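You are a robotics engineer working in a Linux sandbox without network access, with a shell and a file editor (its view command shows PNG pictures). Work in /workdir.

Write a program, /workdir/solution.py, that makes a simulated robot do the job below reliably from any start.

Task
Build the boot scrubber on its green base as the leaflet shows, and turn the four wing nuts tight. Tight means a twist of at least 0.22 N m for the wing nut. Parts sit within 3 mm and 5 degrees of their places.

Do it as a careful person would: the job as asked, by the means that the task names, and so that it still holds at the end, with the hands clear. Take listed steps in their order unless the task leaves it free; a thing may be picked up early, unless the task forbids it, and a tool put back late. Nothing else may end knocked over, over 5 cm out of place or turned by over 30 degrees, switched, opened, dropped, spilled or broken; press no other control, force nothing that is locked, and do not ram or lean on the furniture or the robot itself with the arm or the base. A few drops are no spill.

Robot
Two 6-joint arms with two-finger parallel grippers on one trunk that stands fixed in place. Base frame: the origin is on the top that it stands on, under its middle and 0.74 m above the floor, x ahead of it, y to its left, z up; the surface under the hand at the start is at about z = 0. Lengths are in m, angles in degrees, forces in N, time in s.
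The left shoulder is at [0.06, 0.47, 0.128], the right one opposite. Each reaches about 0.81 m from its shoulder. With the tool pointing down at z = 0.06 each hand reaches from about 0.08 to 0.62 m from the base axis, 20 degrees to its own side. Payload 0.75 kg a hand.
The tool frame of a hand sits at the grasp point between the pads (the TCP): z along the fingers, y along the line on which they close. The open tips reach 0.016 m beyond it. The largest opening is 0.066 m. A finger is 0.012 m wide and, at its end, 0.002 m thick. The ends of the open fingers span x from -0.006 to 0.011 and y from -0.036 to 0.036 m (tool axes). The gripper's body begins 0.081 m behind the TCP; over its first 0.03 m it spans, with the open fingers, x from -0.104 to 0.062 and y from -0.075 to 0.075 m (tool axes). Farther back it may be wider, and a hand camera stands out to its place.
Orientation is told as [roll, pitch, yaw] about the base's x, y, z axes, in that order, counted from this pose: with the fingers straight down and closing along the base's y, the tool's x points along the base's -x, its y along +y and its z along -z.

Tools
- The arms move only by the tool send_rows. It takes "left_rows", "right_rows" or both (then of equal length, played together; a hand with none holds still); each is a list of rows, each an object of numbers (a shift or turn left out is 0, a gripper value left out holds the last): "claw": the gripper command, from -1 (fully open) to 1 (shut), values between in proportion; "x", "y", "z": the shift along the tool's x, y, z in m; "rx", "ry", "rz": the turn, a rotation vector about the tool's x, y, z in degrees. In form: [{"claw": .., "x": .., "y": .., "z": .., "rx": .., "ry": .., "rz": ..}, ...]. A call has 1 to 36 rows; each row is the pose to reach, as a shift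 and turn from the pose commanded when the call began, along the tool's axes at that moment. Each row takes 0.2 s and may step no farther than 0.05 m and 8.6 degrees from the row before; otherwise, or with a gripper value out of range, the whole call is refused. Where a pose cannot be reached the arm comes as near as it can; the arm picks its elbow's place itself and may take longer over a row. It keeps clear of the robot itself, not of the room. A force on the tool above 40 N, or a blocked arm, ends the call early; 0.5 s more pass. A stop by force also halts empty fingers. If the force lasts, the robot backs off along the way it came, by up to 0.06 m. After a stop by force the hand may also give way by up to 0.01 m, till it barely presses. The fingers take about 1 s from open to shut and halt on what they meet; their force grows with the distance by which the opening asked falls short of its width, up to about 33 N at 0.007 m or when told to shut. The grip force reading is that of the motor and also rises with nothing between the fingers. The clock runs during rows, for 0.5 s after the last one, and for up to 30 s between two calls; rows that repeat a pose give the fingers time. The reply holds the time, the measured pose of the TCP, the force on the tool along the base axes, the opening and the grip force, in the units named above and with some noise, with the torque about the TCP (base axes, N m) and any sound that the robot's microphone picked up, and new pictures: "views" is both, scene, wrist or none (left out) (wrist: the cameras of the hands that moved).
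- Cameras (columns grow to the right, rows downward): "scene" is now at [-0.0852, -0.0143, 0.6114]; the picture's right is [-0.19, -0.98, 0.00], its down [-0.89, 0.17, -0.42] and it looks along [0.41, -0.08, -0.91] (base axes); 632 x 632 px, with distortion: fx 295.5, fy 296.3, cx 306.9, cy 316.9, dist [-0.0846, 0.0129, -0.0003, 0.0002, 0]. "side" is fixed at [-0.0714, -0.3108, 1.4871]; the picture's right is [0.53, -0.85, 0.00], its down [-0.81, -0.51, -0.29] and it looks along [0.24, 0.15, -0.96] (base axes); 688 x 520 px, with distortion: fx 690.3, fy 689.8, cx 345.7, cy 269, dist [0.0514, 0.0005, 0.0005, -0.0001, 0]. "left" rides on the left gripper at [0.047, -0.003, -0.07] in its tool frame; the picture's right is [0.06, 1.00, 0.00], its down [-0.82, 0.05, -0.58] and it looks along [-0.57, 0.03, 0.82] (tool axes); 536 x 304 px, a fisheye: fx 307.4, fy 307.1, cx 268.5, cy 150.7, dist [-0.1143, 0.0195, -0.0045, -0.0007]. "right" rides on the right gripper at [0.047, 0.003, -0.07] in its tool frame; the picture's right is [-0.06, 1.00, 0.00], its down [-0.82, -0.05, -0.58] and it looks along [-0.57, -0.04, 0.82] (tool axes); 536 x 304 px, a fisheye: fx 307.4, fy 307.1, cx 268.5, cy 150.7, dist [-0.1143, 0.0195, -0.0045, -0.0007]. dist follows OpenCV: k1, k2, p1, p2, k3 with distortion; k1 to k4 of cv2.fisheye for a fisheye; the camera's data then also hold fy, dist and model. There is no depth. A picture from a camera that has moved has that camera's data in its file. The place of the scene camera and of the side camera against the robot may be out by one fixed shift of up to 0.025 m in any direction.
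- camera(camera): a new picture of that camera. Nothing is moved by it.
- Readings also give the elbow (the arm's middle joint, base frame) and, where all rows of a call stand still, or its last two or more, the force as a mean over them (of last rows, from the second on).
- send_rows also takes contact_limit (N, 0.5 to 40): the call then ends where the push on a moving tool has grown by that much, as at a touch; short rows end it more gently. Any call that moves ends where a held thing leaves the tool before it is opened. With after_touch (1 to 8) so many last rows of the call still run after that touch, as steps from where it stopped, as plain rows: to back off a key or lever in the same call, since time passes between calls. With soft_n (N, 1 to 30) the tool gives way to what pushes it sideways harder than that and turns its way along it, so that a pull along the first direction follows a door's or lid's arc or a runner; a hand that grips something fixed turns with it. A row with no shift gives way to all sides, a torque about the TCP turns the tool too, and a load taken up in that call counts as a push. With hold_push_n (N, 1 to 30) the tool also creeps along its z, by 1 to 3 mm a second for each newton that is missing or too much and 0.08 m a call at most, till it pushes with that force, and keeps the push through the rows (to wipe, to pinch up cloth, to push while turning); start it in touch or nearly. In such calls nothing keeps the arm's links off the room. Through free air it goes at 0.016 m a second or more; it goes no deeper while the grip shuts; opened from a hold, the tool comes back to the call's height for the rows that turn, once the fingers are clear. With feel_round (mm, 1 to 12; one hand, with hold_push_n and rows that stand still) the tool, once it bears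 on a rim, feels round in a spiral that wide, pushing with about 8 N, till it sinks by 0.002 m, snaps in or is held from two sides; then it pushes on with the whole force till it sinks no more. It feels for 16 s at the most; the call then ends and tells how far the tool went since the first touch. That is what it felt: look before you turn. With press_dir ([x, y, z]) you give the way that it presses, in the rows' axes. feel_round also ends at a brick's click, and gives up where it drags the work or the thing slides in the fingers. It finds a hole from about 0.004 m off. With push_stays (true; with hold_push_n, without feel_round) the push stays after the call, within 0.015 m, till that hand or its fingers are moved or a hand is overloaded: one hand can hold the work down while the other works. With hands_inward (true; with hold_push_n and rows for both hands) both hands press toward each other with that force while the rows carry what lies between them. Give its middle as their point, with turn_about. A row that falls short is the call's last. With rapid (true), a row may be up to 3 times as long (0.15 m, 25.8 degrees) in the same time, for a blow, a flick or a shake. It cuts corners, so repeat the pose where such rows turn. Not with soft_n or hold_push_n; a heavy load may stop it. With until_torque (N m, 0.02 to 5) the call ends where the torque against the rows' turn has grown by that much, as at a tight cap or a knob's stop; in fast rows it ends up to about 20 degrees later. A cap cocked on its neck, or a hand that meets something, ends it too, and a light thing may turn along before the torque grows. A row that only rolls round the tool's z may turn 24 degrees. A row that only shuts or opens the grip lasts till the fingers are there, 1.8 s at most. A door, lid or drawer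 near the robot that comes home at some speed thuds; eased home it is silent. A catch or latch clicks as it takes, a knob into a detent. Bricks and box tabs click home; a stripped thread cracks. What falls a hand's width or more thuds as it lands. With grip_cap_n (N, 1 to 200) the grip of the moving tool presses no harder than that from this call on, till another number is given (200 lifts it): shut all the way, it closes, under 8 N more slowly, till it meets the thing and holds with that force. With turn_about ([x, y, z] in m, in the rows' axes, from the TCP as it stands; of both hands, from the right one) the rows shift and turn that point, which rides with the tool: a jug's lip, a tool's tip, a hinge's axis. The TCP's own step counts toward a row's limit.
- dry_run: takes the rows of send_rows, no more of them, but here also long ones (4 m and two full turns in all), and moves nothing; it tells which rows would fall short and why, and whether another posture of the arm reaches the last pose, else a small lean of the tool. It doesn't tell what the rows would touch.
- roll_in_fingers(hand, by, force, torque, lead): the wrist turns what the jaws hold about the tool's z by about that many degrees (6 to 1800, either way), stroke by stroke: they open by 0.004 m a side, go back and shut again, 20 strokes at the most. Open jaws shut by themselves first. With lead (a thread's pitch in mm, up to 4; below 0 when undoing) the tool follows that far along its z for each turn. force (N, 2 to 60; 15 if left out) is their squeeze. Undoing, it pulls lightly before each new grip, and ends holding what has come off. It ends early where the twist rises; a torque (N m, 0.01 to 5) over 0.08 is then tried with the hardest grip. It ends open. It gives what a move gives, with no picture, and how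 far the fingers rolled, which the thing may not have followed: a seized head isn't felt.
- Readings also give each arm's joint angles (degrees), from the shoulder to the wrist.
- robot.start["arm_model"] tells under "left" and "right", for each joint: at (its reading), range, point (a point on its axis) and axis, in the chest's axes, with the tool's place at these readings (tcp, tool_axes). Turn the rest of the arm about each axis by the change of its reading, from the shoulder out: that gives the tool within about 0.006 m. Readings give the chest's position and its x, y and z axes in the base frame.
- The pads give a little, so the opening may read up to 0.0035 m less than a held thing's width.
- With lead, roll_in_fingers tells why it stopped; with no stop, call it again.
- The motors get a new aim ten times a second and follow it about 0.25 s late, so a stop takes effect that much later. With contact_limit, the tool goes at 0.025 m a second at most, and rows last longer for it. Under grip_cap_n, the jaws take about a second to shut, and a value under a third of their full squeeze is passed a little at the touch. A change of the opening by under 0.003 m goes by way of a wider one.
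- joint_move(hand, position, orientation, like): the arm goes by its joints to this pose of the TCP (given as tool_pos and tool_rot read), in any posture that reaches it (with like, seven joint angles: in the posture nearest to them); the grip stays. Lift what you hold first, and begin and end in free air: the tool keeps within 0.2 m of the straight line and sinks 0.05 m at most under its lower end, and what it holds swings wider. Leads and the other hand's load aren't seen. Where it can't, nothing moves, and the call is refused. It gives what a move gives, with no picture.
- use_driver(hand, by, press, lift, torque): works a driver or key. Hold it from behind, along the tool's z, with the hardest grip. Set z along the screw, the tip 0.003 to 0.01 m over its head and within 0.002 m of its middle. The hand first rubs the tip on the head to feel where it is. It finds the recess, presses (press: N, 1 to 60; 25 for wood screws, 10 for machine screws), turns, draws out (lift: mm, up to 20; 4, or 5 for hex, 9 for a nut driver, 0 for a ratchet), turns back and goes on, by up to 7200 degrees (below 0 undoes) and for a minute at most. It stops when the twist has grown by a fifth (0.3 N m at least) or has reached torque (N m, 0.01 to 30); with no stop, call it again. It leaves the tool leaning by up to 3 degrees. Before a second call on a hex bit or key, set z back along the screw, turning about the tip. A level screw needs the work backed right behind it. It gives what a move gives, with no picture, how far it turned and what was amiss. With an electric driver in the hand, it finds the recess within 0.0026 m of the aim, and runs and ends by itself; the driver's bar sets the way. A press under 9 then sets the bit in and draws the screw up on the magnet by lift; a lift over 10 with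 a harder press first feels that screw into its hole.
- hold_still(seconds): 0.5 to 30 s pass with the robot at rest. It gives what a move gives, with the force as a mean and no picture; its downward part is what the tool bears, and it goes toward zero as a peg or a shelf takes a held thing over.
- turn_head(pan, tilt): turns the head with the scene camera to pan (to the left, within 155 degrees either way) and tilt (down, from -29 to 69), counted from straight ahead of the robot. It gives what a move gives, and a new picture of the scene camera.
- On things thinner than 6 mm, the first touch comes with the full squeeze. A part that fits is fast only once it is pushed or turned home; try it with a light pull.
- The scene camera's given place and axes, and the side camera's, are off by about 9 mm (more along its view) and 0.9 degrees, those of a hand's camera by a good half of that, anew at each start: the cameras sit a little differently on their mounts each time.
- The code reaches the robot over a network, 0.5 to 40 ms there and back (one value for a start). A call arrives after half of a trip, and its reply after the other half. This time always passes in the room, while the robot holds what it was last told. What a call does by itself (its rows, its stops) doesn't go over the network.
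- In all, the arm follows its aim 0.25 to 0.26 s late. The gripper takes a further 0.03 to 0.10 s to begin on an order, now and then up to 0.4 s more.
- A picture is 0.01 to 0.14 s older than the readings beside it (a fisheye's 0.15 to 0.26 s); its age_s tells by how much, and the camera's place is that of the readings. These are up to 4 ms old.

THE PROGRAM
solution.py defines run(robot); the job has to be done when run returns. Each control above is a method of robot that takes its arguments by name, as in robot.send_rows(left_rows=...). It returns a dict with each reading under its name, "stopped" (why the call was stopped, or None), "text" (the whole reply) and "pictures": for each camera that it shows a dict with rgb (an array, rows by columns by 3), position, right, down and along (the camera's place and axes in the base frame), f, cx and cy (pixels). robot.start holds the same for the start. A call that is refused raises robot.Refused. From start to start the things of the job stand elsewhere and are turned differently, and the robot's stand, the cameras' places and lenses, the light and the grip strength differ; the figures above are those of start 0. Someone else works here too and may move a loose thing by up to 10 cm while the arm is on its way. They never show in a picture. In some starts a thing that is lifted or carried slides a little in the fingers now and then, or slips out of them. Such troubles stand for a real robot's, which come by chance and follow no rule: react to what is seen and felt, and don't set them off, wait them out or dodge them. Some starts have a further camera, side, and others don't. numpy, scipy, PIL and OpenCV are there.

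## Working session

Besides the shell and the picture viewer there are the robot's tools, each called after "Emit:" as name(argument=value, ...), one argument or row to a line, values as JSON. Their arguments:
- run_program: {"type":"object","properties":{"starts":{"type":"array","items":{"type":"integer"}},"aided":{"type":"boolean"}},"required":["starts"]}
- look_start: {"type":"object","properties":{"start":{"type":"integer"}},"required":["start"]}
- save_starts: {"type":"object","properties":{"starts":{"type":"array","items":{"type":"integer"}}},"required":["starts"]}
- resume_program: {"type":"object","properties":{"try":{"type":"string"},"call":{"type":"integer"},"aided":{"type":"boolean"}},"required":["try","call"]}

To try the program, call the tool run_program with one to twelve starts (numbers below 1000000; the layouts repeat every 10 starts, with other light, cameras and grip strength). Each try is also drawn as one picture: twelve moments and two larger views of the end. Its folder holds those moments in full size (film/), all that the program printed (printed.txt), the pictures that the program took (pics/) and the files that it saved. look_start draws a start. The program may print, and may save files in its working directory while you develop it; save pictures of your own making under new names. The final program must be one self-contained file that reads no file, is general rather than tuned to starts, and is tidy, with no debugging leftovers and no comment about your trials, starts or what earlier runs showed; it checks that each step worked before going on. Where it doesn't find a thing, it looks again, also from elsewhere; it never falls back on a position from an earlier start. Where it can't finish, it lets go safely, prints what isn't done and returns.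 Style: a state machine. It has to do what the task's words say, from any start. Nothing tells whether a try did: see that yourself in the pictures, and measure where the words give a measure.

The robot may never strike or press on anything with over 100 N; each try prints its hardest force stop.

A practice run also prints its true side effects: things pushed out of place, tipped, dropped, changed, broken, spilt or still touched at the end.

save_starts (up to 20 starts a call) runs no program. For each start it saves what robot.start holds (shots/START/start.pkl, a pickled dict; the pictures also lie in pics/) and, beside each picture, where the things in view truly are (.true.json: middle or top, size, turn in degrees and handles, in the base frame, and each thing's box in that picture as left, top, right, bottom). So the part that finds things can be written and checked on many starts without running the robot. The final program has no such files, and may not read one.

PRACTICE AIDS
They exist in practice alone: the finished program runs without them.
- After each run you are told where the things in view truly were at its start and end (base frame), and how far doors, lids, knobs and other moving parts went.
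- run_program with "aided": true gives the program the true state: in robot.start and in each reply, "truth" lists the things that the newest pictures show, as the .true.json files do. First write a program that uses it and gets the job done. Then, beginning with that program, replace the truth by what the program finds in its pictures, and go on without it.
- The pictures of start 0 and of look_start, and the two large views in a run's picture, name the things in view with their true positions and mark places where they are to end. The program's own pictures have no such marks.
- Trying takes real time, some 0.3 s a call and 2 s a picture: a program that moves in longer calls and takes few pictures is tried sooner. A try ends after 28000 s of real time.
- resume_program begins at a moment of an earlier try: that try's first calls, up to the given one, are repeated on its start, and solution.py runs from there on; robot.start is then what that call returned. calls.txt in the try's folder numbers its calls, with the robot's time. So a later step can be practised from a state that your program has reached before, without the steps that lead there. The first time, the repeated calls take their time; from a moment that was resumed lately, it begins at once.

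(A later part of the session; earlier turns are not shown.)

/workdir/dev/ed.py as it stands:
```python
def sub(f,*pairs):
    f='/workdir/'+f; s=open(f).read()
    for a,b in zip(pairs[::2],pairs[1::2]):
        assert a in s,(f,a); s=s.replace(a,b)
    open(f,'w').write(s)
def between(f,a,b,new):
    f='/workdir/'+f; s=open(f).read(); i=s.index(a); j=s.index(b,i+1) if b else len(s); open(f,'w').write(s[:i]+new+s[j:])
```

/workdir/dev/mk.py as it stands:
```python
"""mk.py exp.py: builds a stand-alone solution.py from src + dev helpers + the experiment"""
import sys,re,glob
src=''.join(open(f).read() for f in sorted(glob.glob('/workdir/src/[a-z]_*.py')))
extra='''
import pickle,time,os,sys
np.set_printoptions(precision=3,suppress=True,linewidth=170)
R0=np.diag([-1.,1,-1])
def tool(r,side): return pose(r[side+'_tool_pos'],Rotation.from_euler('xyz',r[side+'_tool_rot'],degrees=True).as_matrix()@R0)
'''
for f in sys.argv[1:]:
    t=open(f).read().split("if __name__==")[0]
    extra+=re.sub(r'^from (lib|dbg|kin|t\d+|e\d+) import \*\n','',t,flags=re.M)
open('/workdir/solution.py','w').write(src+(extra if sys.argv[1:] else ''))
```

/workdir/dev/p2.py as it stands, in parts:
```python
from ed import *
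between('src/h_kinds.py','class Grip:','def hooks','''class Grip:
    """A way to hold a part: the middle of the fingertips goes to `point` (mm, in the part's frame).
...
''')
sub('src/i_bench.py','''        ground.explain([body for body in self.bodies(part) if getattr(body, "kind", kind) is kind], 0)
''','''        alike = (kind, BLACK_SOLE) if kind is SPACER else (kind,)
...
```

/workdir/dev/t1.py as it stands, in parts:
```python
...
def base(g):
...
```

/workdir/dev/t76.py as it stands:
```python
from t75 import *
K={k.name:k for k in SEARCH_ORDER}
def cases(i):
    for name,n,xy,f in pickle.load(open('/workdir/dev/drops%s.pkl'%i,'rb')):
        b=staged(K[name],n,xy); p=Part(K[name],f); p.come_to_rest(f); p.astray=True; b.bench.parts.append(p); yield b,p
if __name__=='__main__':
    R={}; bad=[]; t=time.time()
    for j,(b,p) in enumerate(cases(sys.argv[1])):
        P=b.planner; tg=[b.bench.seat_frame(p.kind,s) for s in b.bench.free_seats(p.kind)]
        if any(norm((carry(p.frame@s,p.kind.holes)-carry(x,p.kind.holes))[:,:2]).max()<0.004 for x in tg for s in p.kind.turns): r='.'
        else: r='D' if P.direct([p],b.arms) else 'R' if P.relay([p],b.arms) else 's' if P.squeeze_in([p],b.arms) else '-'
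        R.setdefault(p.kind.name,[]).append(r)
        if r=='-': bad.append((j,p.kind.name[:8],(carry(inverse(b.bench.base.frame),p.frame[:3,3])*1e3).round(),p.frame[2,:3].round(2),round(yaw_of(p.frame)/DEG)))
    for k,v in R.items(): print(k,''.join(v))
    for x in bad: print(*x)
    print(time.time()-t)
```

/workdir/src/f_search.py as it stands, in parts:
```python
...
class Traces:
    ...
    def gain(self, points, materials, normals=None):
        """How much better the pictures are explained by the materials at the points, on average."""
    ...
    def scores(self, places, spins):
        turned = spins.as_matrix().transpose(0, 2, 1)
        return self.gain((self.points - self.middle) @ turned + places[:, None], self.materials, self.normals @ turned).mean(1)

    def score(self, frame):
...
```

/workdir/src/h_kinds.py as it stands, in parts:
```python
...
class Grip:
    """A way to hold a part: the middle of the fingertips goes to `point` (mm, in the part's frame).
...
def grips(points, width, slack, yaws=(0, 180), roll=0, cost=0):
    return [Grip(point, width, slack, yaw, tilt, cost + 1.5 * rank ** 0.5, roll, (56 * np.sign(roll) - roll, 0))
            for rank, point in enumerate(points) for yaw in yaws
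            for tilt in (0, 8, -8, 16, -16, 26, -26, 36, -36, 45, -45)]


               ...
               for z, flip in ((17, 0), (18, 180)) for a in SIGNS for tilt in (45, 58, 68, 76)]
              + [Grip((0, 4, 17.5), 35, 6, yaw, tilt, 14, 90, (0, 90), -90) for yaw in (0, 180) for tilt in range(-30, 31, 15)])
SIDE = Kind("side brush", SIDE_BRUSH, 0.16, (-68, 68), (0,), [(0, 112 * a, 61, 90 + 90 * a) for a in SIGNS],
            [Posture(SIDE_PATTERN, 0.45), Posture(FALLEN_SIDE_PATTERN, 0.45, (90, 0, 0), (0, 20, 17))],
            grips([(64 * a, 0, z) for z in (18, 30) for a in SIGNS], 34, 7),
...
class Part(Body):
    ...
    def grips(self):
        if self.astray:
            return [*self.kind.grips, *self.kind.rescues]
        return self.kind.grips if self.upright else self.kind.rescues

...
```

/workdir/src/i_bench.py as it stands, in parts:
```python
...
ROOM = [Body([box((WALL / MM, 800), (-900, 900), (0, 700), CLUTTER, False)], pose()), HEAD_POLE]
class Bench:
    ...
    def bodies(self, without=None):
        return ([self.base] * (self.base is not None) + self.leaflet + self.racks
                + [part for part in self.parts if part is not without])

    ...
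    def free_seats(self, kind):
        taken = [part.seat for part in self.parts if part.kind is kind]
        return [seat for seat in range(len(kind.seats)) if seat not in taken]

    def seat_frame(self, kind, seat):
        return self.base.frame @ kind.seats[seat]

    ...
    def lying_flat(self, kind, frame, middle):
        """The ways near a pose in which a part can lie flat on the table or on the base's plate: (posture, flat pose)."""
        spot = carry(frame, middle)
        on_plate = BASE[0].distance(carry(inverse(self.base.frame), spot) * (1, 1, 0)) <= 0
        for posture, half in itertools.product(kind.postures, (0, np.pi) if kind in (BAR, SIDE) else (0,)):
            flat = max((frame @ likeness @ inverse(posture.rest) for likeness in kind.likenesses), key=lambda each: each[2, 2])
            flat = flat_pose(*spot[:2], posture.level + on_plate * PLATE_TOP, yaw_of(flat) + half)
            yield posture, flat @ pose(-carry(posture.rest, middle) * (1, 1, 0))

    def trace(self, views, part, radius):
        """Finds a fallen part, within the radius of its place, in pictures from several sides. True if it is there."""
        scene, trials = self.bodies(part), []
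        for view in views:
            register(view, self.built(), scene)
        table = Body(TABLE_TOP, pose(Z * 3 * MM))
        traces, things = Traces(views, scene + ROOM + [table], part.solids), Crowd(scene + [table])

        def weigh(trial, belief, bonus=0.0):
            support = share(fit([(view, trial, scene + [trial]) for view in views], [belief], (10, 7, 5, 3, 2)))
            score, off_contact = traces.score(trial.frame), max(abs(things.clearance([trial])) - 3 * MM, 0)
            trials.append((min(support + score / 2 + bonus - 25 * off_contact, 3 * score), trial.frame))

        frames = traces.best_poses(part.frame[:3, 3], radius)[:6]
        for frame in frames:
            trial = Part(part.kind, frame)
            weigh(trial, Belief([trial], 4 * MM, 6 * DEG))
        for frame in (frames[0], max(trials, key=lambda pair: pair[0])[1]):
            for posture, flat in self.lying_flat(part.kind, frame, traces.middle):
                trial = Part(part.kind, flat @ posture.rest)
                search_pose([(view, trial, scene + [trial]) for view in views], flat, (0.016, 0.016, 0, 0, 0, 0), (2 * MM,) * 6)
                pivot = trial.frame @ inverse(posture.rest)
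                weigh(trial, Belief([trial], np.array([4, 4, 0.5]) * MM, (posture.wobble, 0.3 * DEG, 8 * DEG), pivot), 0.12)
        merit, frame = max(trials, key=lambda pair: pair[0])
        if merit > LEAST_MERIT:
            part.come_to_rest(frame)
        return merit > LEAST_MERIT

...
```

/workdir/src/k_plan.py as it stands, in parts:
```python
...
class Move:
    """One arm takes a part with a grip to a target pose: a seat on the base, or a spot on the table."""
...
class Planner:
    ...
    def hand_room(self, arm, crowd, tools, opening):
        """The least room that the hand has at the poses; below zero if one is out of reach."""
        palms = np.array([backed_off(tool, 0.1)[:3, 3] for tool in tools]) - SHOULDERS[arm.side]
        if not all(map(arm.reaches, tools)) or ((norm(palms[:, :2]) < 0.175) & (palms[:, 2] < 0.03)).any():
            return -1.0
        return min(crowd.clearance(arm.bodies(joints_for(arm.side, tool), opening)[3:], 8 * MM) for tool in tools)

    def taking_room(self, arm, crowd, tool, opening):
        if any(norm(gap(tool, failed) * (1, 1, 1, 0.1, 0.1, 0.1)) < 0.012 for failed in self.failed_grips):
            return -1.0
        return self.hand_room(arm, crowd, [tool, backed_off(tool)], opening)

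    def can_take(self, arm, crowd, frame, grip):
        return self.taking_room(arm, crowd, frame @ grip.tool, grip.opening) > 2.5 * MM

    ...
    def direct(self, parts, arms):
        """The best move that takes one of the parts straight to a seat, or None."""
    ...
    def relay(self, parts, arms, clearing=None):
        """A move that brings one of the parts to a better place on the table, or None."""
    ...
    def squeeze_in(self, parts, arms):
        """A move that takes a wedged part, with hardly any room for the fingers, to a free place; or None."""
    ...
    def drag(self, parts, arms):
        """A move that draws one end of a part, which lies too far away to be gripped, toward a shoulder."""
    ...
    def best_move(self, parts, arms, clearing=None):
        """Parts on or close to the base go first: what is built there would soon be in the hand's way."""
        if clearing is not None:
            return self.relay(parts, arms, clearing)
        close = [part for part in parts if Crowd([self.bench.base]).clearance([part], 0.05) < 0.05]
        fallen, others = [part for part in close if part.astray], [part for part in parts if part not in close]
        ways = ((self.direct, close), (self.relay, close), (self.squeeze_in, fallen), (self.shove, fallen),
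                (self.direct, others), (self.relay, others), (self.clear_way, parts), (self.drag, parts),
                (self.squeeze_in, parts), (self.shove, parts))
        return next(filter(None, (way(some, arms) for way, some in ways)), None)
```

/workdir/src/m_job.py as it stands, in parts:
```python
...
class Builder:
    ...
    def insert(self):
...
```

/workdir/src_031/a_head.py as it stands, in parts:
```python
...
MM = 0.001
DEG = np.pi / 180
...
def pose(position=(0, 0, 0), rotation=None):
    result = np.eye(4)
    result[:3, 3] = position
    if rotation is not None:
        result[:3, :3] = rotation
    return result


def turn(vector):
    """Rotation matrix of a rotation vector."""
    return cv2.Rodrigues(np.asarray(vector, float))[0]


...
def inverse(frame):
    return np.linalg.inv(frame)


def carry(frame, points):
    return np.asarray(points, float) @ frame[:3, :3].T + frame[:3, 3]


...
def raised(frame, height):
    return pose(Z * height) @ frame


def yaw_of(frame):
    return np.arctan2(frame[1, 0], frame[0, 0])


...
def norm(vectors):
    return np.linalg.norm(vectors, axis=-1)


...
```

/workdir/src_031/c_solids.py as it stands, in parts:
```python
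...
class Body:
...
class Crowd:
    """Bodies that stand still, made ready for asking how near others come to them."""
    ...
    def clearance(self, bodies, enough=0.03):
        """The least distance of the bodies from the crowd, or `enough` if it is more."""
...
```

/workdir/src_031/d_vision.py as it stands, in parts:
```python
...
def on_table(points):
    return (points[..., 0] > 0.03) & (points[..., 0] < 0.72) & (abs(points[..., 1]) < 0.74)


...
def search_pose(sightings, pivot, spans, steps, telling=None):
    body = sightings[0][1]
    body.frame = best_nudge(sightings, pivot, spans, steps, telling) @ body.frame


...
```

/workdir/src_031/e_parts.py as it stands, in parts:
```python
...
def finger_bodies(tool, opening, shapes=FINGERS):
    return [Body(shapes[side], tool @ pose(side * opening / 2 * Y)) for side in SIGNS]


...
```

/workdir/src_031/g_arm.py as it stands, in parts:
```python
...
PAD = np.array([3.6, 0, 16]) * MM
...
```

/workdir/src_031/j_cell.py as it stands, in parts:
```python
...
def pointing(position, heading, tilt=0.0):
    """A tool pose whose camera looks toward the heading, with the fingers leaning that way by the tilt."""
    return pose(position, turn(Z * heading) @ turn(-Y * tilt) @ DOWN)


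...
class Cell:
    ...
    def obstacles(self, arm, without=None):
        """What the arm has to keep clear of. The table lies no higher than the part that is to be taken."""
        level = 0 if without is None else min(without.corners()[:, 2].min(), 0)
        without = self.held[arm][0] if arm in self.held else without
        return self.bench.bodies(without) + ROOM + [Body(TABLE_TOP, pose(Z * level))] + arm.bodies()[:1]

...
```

```bash
cd /workdir; python3 - <<'E'
import sys; sys.path.insert(0,'dev')
from ed import *
between('src/k_plan.py','    def shove(self, parts, arms):','    def drag(self, parts, arms):','''    def pushing_tool(self, arm, crowd, part, heading, length):
        """A pose behind the part from which the shut fingers can push it along the heading, or None."""
        way, corners = turn(Z * heading) @ X, part.corners()
        rear = corners[corners @ way < (corners @ way).min() + 8 * MM]
        tip = np.r_[rear.mean(0)[:2] - 0.016 * way[:2], rear[:, 2].min() + 2 * MM]
        for tilt, quarter in itertools.product((0, 20, 35), range(4)):
            tool = pointing(tip, heading + quarter * np.pi / 2, tilt * DEG) @ pose(-PAD)
            tools = [raised(tool, 0.04), *between(tool, pose(way * length) @ tool, np.linspace(0, 1, 6))]
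            if (Crowd([part]).clearance(finger_bodies(tool, 0)) > 2 * MM
                    and min(self.taking_room(arm, crowd, tool, 0), self.hand_room(arm, crowd, tools, 0)) > 1.5 * MM):
                return tool
        return None

    def shove(self, parts, arms):
        """A move that pushes a part, which the fingers cannot get around, into the open; or None."""
        for length, part, arm in itertools.product((0.04, 0.08, 0.12, 0.16), parts, arms):
            crowd, things = Crowd(self.cell.obstacles(arm, part)), Crowd(self.bench.bodies(part) + ROOM)
            least, long = min(things.clearance([part]), 0) - MM, len(part.kind.holes) > 1
            for heading in yaw_of((part if long else self.bench.base).frame) + np.arange(0, 360, 180 if long else 30) * DEG:
                way = turn(Z * heading) @ X
                frames = [pose(way * done) @ part.frame for done in np.arange(0.01, length + MM, 0.01)]
                if (on_table(frames[-1][:3, 3]) and things.clearance([Body(part.solids, each) for each in frames]) >= least
                        and any(self.can_take(arm, crowd, frames[-1], grip) for grip in part.grips)):
                    tool = self.pushing_tool(arm, crowd, part, heading, length + 0.01)
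                    if tool is not None:
                        return Move(arm, part, part.grips[0], frames[-1], pull=way * (length + 0.01),
                                    entry=inverse(part.frame) @ tool)
        return None

''')
E
grep -n "def between" -A8 dev/ed.py; grep -n "def pushing_tool" -B3 src/k_plan.py; grep -n "def drag" -B3 -A2 src/k_plan.py; cat dev/t75.py | head -40
```

```text
6:def between(f,a,b,new):
7-    f='/workdir/'+f; s=open(f).read(); i=s.index(a); j=s.index(b,i+1) if b else len(s); open(f,'w').write(s[:i]+new+s[j:])
174-                return Move(arm, part, grip, target, entry=entry, opening=opening)
175-        return None
176-
177:    def pushing_tool(self, arm, crowd, part, heading, length):
203-                                    entry=inverse(part.frame) @ tool)
204-        return None
205-
206:    def drag(self, parts, arms):
207-        """A move that draws one end of a part, which lies too far away to be gripped, toward a shoulder."""
208-        for length, part, arm in itertools.product((0.09, 0.06, 0.035), parts, arms):
"""synthetic drops over the base (quasi-static), saved as poses"""
from t74 import *
from scipy.optimize import nnls
def staged(kind,n,xy):
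    b=fresh('',xy); B=b.bench
    for step in STEPS:
        if kind in step: break
        for k in step:
            for i in range(len(k.seats)): seat(B,k,i)
    if kind is BLACK_SOLE: seat(B,RED_SOLE,0); seat(B,RED_SOLE,1)
    for i in range(n): seat(B,kind,i)
    return b
def drop(kind,frame,crowd,steps=260):
    sol=[s for s in kind.solids if s.material not in(HOLE,RIDGE)]; W=np.concatenate([s.edge_points(5*MM) for s in sol]); W=np.unique(W.round(5),axis=0)
    com=sol[0].middle*0.85+0.15*W.mean(0); r=max(norm(W-com).max()*0.55,0.008); slow=0
    for it in range(steps):
        c=carry(frame,com); P=carry(frame,W); back=inverse(frame); rows=[]; d0=[]; T=[]
        for s,bk,wire in (crowd.pieces[i] for i in np.flatnonzero(np.maximum(crowd.lows-P.max(0),P.min(0)-crowd.highs).max(1)<0.004)):
            D=carry(bk,P)@s.planes[:,:3].T+s.planes[:,3]; m=D.max(1)<0.003
            C=[(P[m],s.planes[D[m].argmax(1),:3]@bk[:3,:3],D[m].max(1))]
            for q in sol:
                D=carry(back,wire)@q.planes[:,:3].T+q.planes[:,3]; m=D.max(1)<0.003
                C.append((wire[m],-q.planes[D[m].argmax(1),:3]@back[:3,:3],D[m].max(1)))
            for p,n,d in C:
                if len(p):
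                    rows.append(np.c_[n,np.cross(p-c,n)/r]); d0.append(d)
                    if d.min()<0.0004: T.append(p[d.argmin()]-c)
        M=np.eye(6)
        for p in T:
            J=np.c_[np.eye(3),-np.cross(np.eye(3),p)*-1/r]; J=np.c_[np.eye(3),np.array([np.cross(e,p) for e in np.eye(3)]).T/r]; M+=1.5*J[:2].T@J[:2]
        Mi=np.linalg.inv(M); v=Mi@np.r_[0,0,-0.002,0,0,0]
        if rows:
            A=np.concatenate(rows); d=np.maximum(np.concatenate(d0),-0.0003); L=np.linalg.cholesky(Mi); G=A@L; h=-(d+A@v)
            u,_=nnls(np.r_[G.T,h[None]*1e3],np.r_[np.zeros(6),1],maxiter=2000); res=np.r_[G.T,h[None]*1e3]@u-np.r_[np.zeros(6),1]
            if abs(res[6])<1e-9: break
            v=v+L@(-res[:6]/res[6])/1e3
        v*=min(1,0.002/max(norm(v),1e-9))
        frame=pose(c+v[:3],turn(v[3:]/r))@pose(-c)@frame
        slow=slow+1 if v[2]>-2e-5 else 0
        if slow>8: break
```

```bash
cd /workdir/dev; python3 mk.py; cat > t80.py <<'E'
from t76 import *
if __name__=='__main__':
    R={}; t=time.time()
    for j,(b,p) in enumerate(cases(sys.argv[1])):
        P=b.planner; tg=[b.bench.seat_frame(p.kind,s) for s in b.bench.free_seats(p.kind)]
        if any(norm((carry(p.frame@s,p.kind.holes)-carry(x,p.kind.holes))[:,:2]).max()<0.004 for x in tg for s in p.kind.turns): r='.'
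        else: r='D' if P.direct([p],b.arms) else 'R' if P.relay([p],b.arms) else None
        if r is None:
            t0=time.time(); s=P.squeeze_in([p],b.arms); t1=time.time(); h=P.shove([p],b.arms); r='-shb'[bool(s)+2*bool(h)]
            print(j,r,p.kind.name[:8],(carry(inverse(b.bench.base.frame),p.frame[:3,3])*1e3).round(),p.frame[2,:3].round(2),round(yaw_of(p.frame)/DEG),'low %.0f'%(p.corners()[:,2].min()*1e3),h and (h.pull*1e3).round(),'%.0f %.0f'%(t1-t0,time.time()-t1),flush=True)
        R.setdefault(p.kind.name,[]).append(r)
    for k,v in R.items(): print(k,''.join(v))
    print(time.time()-t)
E
(timeout 570 python3 t80.py 1 > /tmp/a0.txt 2>&1 &  timeout 570 python3 t80.py 2 > /tmp/a1.txt 2>&1; wait); cat /tmp/a0.txt /tmp/a1.txt
```

```text
5 b red sole [ 1.  8. 16.] [-0.01  0.24  0.97] 0 low 14 [-50.   0.   0.] 1 0
7 b red sole [10. 10. 16.] [-0.02  0.26  0.96] -1 low 14 [-50.   1.   0.] 1 0
9 s red sole [10. 82. 13.] [-0.   -0.51  0.86] 0 low 9 None 1 0
12 b red sole [-4. 34. 14.] [ 0.   -0.54  0.84] 0 low 9 [50.  0.  0.] 1 0
18 s black so [-11.  81.  13.] [-0.   -0.51  0.86] 0 low 9 None 1 0
19 s black so [24. 54. 17.] [ 0.01 -0.72  0.7 ] -11 low 9 None 1 0
22 b black so [ 3. 59. 17.] [-0.    0.35  0.94] 0 low 15 [50.  0.  0.] 1 0
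25 s black so [  3. -81.  13.] [0.   0.51 0.86] 0 low 9 None 1 0
26 s black so [  1. -81.  13.] [-0.    0.51  0.86] 0 low 9 None 1 0
27 b black so [-8. 61. 17.] [-0.    0.4   0.91] 0 low 14 [-50.   0.   0.] 1 0
42 s spacer t [ 12. 113.  16.] [-0.89 -0.07  0.45] -138 low 9 None 1 2
45 s spacer t [  38. -109.   17.] [-0.99  0.13 -0.  ] -100 low 9 None 1 4
46 s spacer t [74. 83. 37.] [-0.99  0.13  0.  ] -108 low 29 None 2 1
47 s spacer t [119. 110.   7.] [-0.91 -0.23  0.34] 146 low -0 None 1 5
48 s spacer t [ -54. -120.   17.] [-0.97  0.24 -0.  ] 98 low 9 None 1 1
51 b spacer t [117. 118.   8.] [-0.99  0.13  0.  ] -22 low -0 [ 0. 50.  0.] 1 1
54 b spacer t [ 115. -108.    8.] [-0.99 -0.13  0.  ] 162 low -0 [43. 25.  0.] 1 0
67 b side bru [ -10. -136.   14.] [ 0.  1. -0.] 1 low -0 [50.  1.  0.] 1 0
70 s cover st [  2. 144.   2.] [ 0.   -0.38  0.93] 0 low 0 None 1 1
71 b cover st [ 23. 122. 101.] [ 0. -0.  1.] 18 low 104 [47. 16.  0.] 1 0
72 s cover st [  12. -143.    2.] [0.   0.39 0.92] 0 low 0 None 1 1
73 s cover st [ -1. 144.   2.] [-0.   -0.38  0.93] 0 low 0 None 2 2
77 s cover st [ -8. 140.   4.] [ 0.   -0.47  0.88] -1 low 0 None 1 1
80 s cover st [  7. 143.   2.] [-0.   -0.39  0.92] 0 low 0 None 2 2
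84 s wing nut [ -48. -134.   14.] [ 0.92 -0.39  0.1 ] 143 low 0 None 1 2
86 - wing nut [-100.   86.   14.] [ 0.    0.53 -0.85] -80 low -0 None 0 1
87 b wing nut [ 46.  95. 105.] [ 0.68 -0.43  0.59] 124 low 100 [50.  0.  0.] 1 0
93 b wing nut [ -1.  88. 100.] [0.36 0.05 0.93] 122 low 100 [50.  0.  0.] 1 0
95 - wing nut [-61.  83.  26.] [-0. -0.  1.] -50 low 29 None 1 1
96 - wing nut [  85. -112.   15.] [-0.43 -0.9  -0.03] -90 low 8 None 1 2
red sole brush DDDRDbDbDsDDbD
black sole brush DDDRssRDbDDssb
scraper bar DDDRRDDDDDDDDD
spacer tube sRRssssDRbDRbD
side brush DDRRDDDDRRDbDD
cover strip sbssDDDsDDsDDR
wing nut sR-bDDRDRbD--R
70.06707692146301
0 s red sole [-4. -0. 15.] [-0.   -0.63  0.78] 0 low 9 None 1 1
16 b black so [ -2. -58.  16.] [ 0.   -0.34  0.94] 0 low 15 [50.  0.  0.] 1 0
22 s black so [11. 82. 13.] [-0.   -0.51  0.86] 0 low 9 None 1 0
23 s black so [ 44. -49.  16.] [0.01 0.64 0.76] 7 low 9 None 1 0
66 b side bru [-11. 135.  14.] [0. 1. 0.] 179 low 0 [50. -0.  0.] 1 0
70 s cover st [ 15. 143.   2.] [-0.   -0.39  0.92] 0 low 0 None 1 1
74 s cover st [   2. -140.    4.] [0.   0.47 0.88] 1 low 0 None 1 0
78 b cover st [  3.  91. 100.] [-0.    0.23  0.97] 0 low 100 [50. -0.  0.] 1 0
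79 s cover st [ -18. -144.    2.] [0.   0.37 0.93] 0 low 0 None 1 1
80 b cover st [ 38. 137.   9.] [-0.   -0.83  0.56] -1 low 0 [130.  -2.   0.] 1 1
82 s cover st [   5. -143.    2.] [-0.    0.38  0.92] 0 low 0 None 1 1
87 s wing nut [ -64. -136.   22.] [ 0.89  0.04 -0.45] -80 low 0 None 1 2
92 b wing nut [-42. -81.  97.] [-0.  0.  1.] -163 low 100 [-43.  25.   0.] 1 0
96 b wing nut [ 84. -78.  56.] [-0.28 -0.36  0.89] 109 low 55 [ 43. -25.   0.] 1 0
red sole brush sDDDRDDDDDDDDD
black sole brush RRbDRRRDssDDRD
scraper bar DDDDRDDRDDRRDR
spacer tube RRDDDRRRDRDRRR
side brush RRDRRDRRDRbDDR
cover strip sDDRsRDDbsbRsR
wing nut RRDsRRRRbRDDbD
31.67364811897278
```

```bash
cd /workdir; python3 - <<'E'
import sys; sys.path.insert(0,'dev')
from ed import *
sub('src/k_plan.py','''        tip = np.r_[rear.mean(0)[:2] - 0.016 * way[:2], rear[:, 2].min() + 2 * MM]
        for tilt, quarter in itertools.product((0, 20, 35), range(4)):
            tool = pointing(tip, heading + quarter * np.pi / 2, tilt * DEG) @ pose(-PAD)
''','''        tip, across = np.r_[rear.mean(0)[:2] - 0.016 * way[:2], rear[:, 2].min() + 2 * MM], np.cross(Z, way)
        for aside, tilt, quarter in itertools.product((0, 0.3, -0.3), (0, 20, 35), range(4)):
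            spot = tip + across * aside * np.ptp(rear @ across)
            tool = pointing(spot, heading + quarter * np.pi / 2, tilt * DEG) @ pose(-PAD)
''','''        ways = ((self.direct, close), (self.relay, close), (self.squeeze_in, fallen), (self.shove, fallen),
                (self.direct, others), (self.relay, others), (self.clear_way, parts), (self.drag, parts),
                (self.squeeze_in, parts), (self.shove, parts))
''','''        beside = [part for part in fallen if part.corners()[:, 2].min() < 4 * MM]
        ways = ((self.direct, close), (self.relay, close), (self.shove, beside), (self.squeeze_in, fallen),
                (self.shove, fallen), (self.direct, others), (self.relay, others), (self.clear_way, parts),
                (self.drag, parts), (self.squeeze_in, parts), (self.shove, parts))
''')
sub('src/f_search.py','''        return self.gain((self.points - self.middle) @ turned + places[:, None], self.materials, self.normals @ turned).mean(1)
''','''        points = (self.points - self.middle) @ turned + places[:, None]
        return self.gain(points, self.materials, self.normals @ turned).mean(1)
''')
sub('src/h_kinds.py','''              + [Grip((0, 4, 17.5), 35, 6, yaw, tilt, 14, 90, (0, 90), -90) for yaw in (0, 180) for tilt in range(-30, 31, 15)])
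''','''              + [Grip((0, 4, 17.5), 35, 6, yaw, tilt, 14, 90, (0, 90), -90)
                 for yaw in (0, 180) for tilt in range(-30, 31, 15)])
''')
sub('src/i_bench.py','''            flat = max((frame @ likeness @ inverse(posture.rest) for likeness in kind.likenesses), key=lambda each: each[2, 2])
''','''            flat = max((frame @ alike @ inverse(posture.rest) for alike in kind.likenesses), key=lambda each: each[2, 2])
''','''                search_pose([(view, trial, scene + [trial]) for view in views], flat, (0.016, 0.016, 0, 0, 0, 0), (2 * MM,) * 6)
''','''                sightings = [(view, trial, scene + [trial]) for view in views]
                search_pose(sightings, flat, (0.016, 0.016, 0, 0, 0, 0), (2 * MM,) * 6)
''')
E
cd dev; python3 mk.py; python3 lint.py;  awk 'length>125{print FILENAME": "FNR": "length}' ../src/*.py
(timeout 570 python3 t80.py 1 > /tmp/a0.txt 2>&1 &  timeout 570 python3 t80.py 2 > /tmp/a1.txt 2>&1; wait); cat /tmp/a0.txt /tmp/a1.txt | grep -v sole
```

```text
undefined set()
used once []
attrs once []
lines 2645 longest 125 over 125: 0
['            print("setback in %s: %s" % (state.__name__, setback))', '        print("not done: " + ", ".join(left) if left else "the boot scrubber is built and its wing nuts are tight")']
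18 s black so [-11.  81.  13.] [-0.   -0.51  0.86] 0 low 9 None 1 0
19 s black so [24. 54. 17.] [ 0.01 -0.72  0.7 ] -11 low 9 None 1 1
22 b black so [ 3. 59. 17.] [-0.    0.35  0.94] 0 low 15 [50.  0.  0.] 1 0
25 s black so [  3. -81.  13.] [0.   0.51 0.86] 0 low 9 None 1 0
26 s black so [  1. -81.  13.] [-0.    0.51  0.86] 0 low 9 None 1 0
27 b black so [-8. 61. 17.] [-0.    0.4   0.91] 0 low 14 [-50.   0.   0.] 1 0
42 s spacer t [ 12. 113.  16.] [-0.89 -0.07  0.45] -138 low 9 None 1 3
45 s spacer t [  38. -109.   17.] [-0.99  0.13 -0.  ] -100 low 9 None 1 6
46 s spacer t [74. 83. 37.] [-0.99  0.13  0.  ] -108 low 29 None 1 1
47 b spacer t [119. 110.   7.] [-0.91 -0.23  0.34] 146 low -0 [ 0. 50.  0.] 1 1
48 s spacer t [ -54. -120.   17.] [-0.97  0.24 -0.  ] 98 low 9 None 1 3
51 b spacer t [117. 118.   8.] [-0.99  0.13  0.  ] -22 low -0 [ 0. 50.  0.] 1 1
54 b spacer t [ 115. -108.    8.] [-0.99 -0.13  0.  ] 162 low -0 [ -0. -50.   0.] 1 0
67 b side bru [ -10. -136.   14.] [ 0.  1. -0.] 1 low -0 [50.  1.  0.] 1 0
70 s cover st [  2. 144.   2.] [ 0.   -0.38  0.93] 0 low 0 None 1 1
71 b cover st [ 23. 122. 101.] [ 0. -0.  1.] 18 low 104 [47. 16.  0.] 1 0
72 s cover st [  12. -143.    2.] [0.   0.39 0.92] 0 low 0 None 1 1
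73 s cover st [ -1. 144.   2.] [-0.   -0.38  0.93] 0 low 0 None 2 2
77 s cover st [ -8. 140.   4.] [ 0.   -0.47  0.88] -1 low 0 None 1 1
80 s cover st [  7. 143.   2.] [-0.   -0.39  0.92] 0 low 0 None 2 1
84 b wing nut [ -48. -134.   14.] [ 0.92 -0.39  0.1 ] 143 low 0 [50.  0.  0.] 1 0
86 - wing nut [-100.   86.   14.] [ 0.    0.53 -0.85] -80 low -0 None 0 1
87 b wing nut [ 46.  95. 105.] [ 0.68 -0.43  0.59] 124 low 100 [50.  0.  0.] 1 0
93 b wing nut [ -1.  88. 100.] [0.36 0.05 0.93] 122 low 100 [50.  0.  0.] 1 0
95 - wing nut [-61.  83.  26.] [-0. -0.  1.] -50 low 29 None 1 1
96 - wing nut [  85. -112.   15.] [-0.43 -0.9  -0.03] -90 low 8 None 1 5
scraper bar DDDRRDDDDDDDDD
spacer tube sRRssbsDRbDRbD
side brush DDRRDDDDRRDbDD
cover strip sbssDDDsDDsDDR
wing nut bR-bDDRDRbD--R
73.20144891738892
16 b black so [ -2. -58.  16.] [ 0.   -0.34  0.94] 0 low 15 [50.  0.  0.] 1 0
22 s black so [11. 82. 13.] [-0.   -0.51  0.86] 0 low 9 None 1 0
23 s black so [ 44. -49.  16.] [0.01 0.64 0.76] 7 low 9 None 1 1
66 b side bru [-11. 135.  14.] [0. 1. 0.] 179 low 0 [50. -0.  0.] 1 0
70 s cover st [ 15. 143.   2.] [-0.   -0.39  0.92] 0 low 0 None 1 1
74 s cover st [   2. -140.    4.] [0.   0.47 0.88] 1 low 0 None 1 0
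78 b cover st [  3.  91. 100.] [-0.    0.23  0.97] 0 low 100 [50. -0.  0.] 1 0
79 s cover st [ -18. -144.    2.] [0.   0.37 0.93] 0 low 0 None 1 1
80 b cover st [ 38. 137.   9.] [-0.   -0.83  0.56] -1 low 0 [130.  -2.   0.] 1 1
82 s cover st [   5. -143.    2.] [-0.    0.38  0.92] 0 low 0 None 1 1
87 s wing nut [ -64. -136.   22.] [ 0.89  0.04 -0.45] -80 low 0 None 1 3
92 b wing nut [-42. -81.  97.] [-0.  0.  1.] -163 low 100 [43. 25.  0.] 1 0
96 b wing nut [ 84. -78.  56.] [-0.28 -0.36  0.89] 109 low 55 [ 43. -25.   0.] 1 1
scraper bar DDDDRDDRDDRRDR
spacer tube RRDDDRRRDRDRRR
side brush RRDRRDRRDRbDDR
cover strip sDDRsRDDbsbRsR
wing nut RRDsRRRRbRDDbD
35.82588338851929
```

```bash
cd /workdir/dev; cat ../src/e_parts.py; cat > t81.py <<'E'
from t76 import *
for j,(b,p) in enumerate(cases('1')):
    if j not in (70,72,77): continue
    P=b.planner
    for arm in b.arms:
        crowd,things=Crowd(b.cell.obstacles(arm,p)),Crowd(b.bench.bodies(p)+ROOM)
        for h in (0,np.pi):
            heading=yaw_of(p.frame)+h; way=turn(Z*heading)@X
            for L in (0.04,0.08,0.12,0.16):
                fr=[pose(way*d)@p.frame for d in np.arange(0.01,L+MM,0.01)]
                print(j,arm.side,round(h),L,'cl0 %.1f cl %.1f'%(things.clearance([p])*1e3,things.clearance([Body(p.solids,f) for f in fr])*1e3),any(P.can_take(arm,crowd,fr[-1],g) for g in p.grips),P.pushing_tool(arm,crowd,p,heading,L+0.01) is not None)
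E
python3 t81.py
```

```text
# ---------------------------------------------------------------- the kit and the hands (mm)

SIGNS = (-1, 1)
STUDS = [(68 * a, 112 * b) for a in SIGNS for b in SIGNS]
STUD_TOP, PIN_TOP, RACK_TOP, FEET = 121, 20, 14, 3 * MM
BASE = ([box((-94.7, 94.7), (-134.6, 134.6), (0, 6), GREEN)]
        + [lathe(x, y, [(10.4, 6), (10.4, 22)], GREEN) for x, y in STUDS]
        + [lathe(x, y, [(3.75, 22), (3.75, STUD_TOP - 0.8), (3, STUD_TOP)], STEEL) for x, y in STUDS]
        + [lathe(68 * a, y, [(2.5, 6), (2.5, PIN_TOP - 2), (1, PIN_TOP)], STEEL, 12)
           for a in SIGNS for y in (-69, -23, 23, 69)])


def sole_brush(colour):
    return [box((-85, 85), (-14, 14), (0, 16), WOOD), box((-46, 46), (-11, 11), (16, 45), colour, False),
            *(mouth(68 * a, 0, 16, 3.3) for a in SIGNS)]


SCRAPER_BAR = [box((-128, 128), (-13, 13), (0, 4), STEEL), box((-91, 91), (10, 13), (4, 31.9), BLADE),
               box((-91, 91), (10, 13), (31.9, 32), RIDGE), *(mouth(112 * a, 0, 4, 4.4, RIDGE) for a in SIGNS)]
SIDE_BRUSH = [box((-85, 85), (-17, 17), (0, 40), WOOD), box((-50, 50), (17, 46), (4, 36), YELLOW, False),
              *(mouth(68 * a, 0, 40, 4.4) for a in SIGNS)]
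COVER_STRIP = [box((-85, 85), (-14, 14), (0, 8), GREEN), *(mouth(68 * a, 0, 8, 4.4) for a in SIGNS)]
RACK = [box((38 * a, 52 * a), (-22, 22), (0, RACK_TOP - 3), CLUTTER, False) for a in SIGNS]
SPACER_TUBE = [lathe(0, 0, [(10.9, 0), (10.9, 35)], BLACK, 24), *(mouth(0, 0, z, 4.5) for z in (0, 35))]
WING = np.array([(8, 2), (15, 5.5), (19.5, 14), (19.3, 17), (17.3, 19), (13.5, 17.7), (8, 11.5)])
WING_NUT = [lathe(0, 0, [(8.8, 0.2), (8.5, 11.9)], STEEL), mouth(0, 0, 12, 8.5, RIDGE), mouth(0, 0, 12.1, 4.4),
            mouth(0, 0, 0.15, 8.7, RIDGE), mouth(0, 0, 0.05, 4.4),
            *(plate(WING * (a, 1), (-1.8, 1.8), BLADE) for a in SIGNS),
            *(plate(np.r_[WING[i:i + 2], WING[i:i + 2] + (0, 0.15)] * (a, 1), (-1.8, 1.8), RIDGE)
              for a in SIGNS for i in (4, 5))]
SPUN_NUT = [lathe(0, 0, [(14, 0), (20, 12), (20, 19)], CLUTTER, 12, False)]
LEAFLET = [plate([(0, 0), (157, 260), (165, 255), (10, 0)], (-217, 217), PAPER)]
PALM = [box((-20, 20), (-75, 75), (-110, -81), CLUTTER, False), box((-38, 32), (-30, 30), (-225, -95), CLUTTER, False),
        box((-104, -38), (-22, 22), (-140, -98), CLUTTER, False), box((20, 62), (-12, 12), (-92, -72), CLUTTER, False)]
ARM_FOOT = [lathe(0, 0, [(108, -128), (108, -120), (72, -50)], CLUTTER, 8, False),
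            box((-200, -60), (-50, 50), (-128, -60), CLUTTER, False)]
ARM_LINKS = ([box((-32, 32), (-58, 58), (-55, 18), CLUTTER, False)],
             [box((-24, 24), (-42, 42), (-15, 318), CLUTTER, False), box((-24, 80), (-52, 52), (255, 322), CLUTTER, False)],
             [box((-20, 205), (-48, 48), (-22, 24), CLUTTER, False)],
             [box((-100, 18), (-36, 36), (-22, 24), CLUTTER, False)])
POLE = [plate([(-27, 0), (27, 0), (-90, 450), (-170, 450)], (-27, 27), CLUTTER, False),
        lathe(0, 0, [(50, 0), (50, 30)], CLUTTER, 8, False)]


def finger(side, sections, material):
    """The finger on the given side of a shut hand, from (z, x span, y span) sections."""
    return Solid(np.array([(x, side * y, z) for z, xs, ys in sections for x in xs for y in ys]) * MM,
                 material, material != CLUTTER)


FINGER_TIP = [(16, (-1.4, 8.6), (0, 1.6)), (-25, (-16.3, 16.7), (4.1, 19.5))]
FINGER_ROOT = [(-25, (-17, 17.5), (4, 20)), (-58, (-28, 28), (2, 28)), (-81, (-22, 22), (0, 40))]
FINGER_TIPS = {side: [finger(side, FINGER_TIP, BLACK)] for side in SIGNS}
FINGERS = {side: [finger(side, FINGER_TIP, CLUTTER), finger(side, FINGER_ROOT, CLUTTER)] for side in SIGNS}


def finger_bodies(tool, opening, shapes=FINGERS):
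    return [Body(shapes[side], tool @ pose(side * opening / 2 * Y)) for side in SIGNS]


def arm_bodies(side, joints, opening):
    *links, tool = link_poses(side, joints)
    return [Body(ARM_FOOT, pose(SHOULDERS[side])), *map(Body, ARM_LINKS, links), Body(PALM, tool),
            *finger_bodies(tool, opening)]


70 left 0 0.04 cl0 -0.0 cl -0.0 False True
70 left 0 0.08 cl0 -0.0 cl -0.0 False True
70 left 0 0.12 cl0 -0.0 cl -0.0 False True
70 left 0 0.16 cl0 -0.0 cl -0.0 False True
70 left 3 0.04 cl0 -0.0 cl -0.0 False True
70 left 3 0.08 cl0 -0.0 cl -0.0 False True
70 left 3 0.12 cl0 -0.0 cl -0.0 False True
70 left 3 0.16 cl0 -0.0 cl -0.0 False True
70 right 0 0.04 cl0 -0.0 cl -0.0 False False
70 right 0 0.08 cl0 -0.0 cl -0.0 False False
70 right 0 0.12 cl0 -0.0 cl -0.0 False False
70 right 0 0.16 cl0 -0.0 cl -0.0 False False
70 right 3 0.04 cl0 -0.0 cl -0.0 False False
70 right 3 0.08 cl0 -0.0 cl -0.0 False False
70 right 3 0.12 cl0 -0.0 cl -0.0 False False
70 right 3 0.16 cl0 -0.0 cl -0.0 False False
72 left 0 0.04 cl0 -0.0 cl -0.0 False True
72 left 0 0.08 cl0 -0.0 cl -0.0 False True
72 left 0 0.12 cl0 -0.0 cl -0.0 False False
72 left 0 0.16 cl0 -0.0 cl -0.0 False False
72 left 3 0.04 cl0 -0.0 cl -0.0 False False
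72 left 3 0.08 cl0 -0.0 cl -0.0 False False
72 left 3 0.12 cl0 -0.0 cl -0.0 False False
72 left 3 0.16 cl0 -0.0 cl -0.0 False False
72 right 0 0.04 cl0 -0.0 cl -0.0 False True
72 right 0 0.08 cl0 -0.0 cl -0.0 False True
72 right 0 0.12 cl0 -0.0 cl -0.0 False True
72 right 0 0.16 cl0 -0.0 cl -0.0 False True
72 right 3 0.04 cl0 -0.0 cl -0.0 False True
72 right 3 0.08 cl0 -0.0 cl -0.0 False True
72 right 3 0.12 cl0 -0.0 cl -0.0 False True
72 right 3 0.16 cl0 -0.0 cl -0.0 False True
77 left 0 0.04 cl0 -0.0 cl -0.2 False True
77 left 0 0.08 cl0 -0.0 cl -0.2 False True
77 left 0 0.12 cl0 -0.0 cl -0.3 False True
77 left 0 0.16 cl0 -0.0 cl -0.3 False True
77 left 3 0.04 cl0 -0.0 cl 0.1 False True
77 left 3 0.08 cl0 -0.0 cl 0.1 False True
77 left 3 0.12 cl0 -0.0 cl 0.1 False True
77 left 3 0.16 cl0 -0.0 cl 0.1 False True
77 right 0 0.04 cl0 -0.0 cl -0.2 False False
77 right 0 0.08 cl0 -0.0 cl -0.2 False False
77 right 0 0.12 cl0 -0.0 cl -0.3 False False
77 right 0 0.16 cl0 -0.0 cl -0.3 False False
77 right 3 0.04 cl0 -0.0 cl 0.1 False False
77 right 3 0.08 cl0 -0.0 cl 0.1 False False
77 right 3 0.12 cl0 -0.0 cl 0.1 False False
77 right 3 0.16 cl0 -0.0 cl 0.1 False False
```

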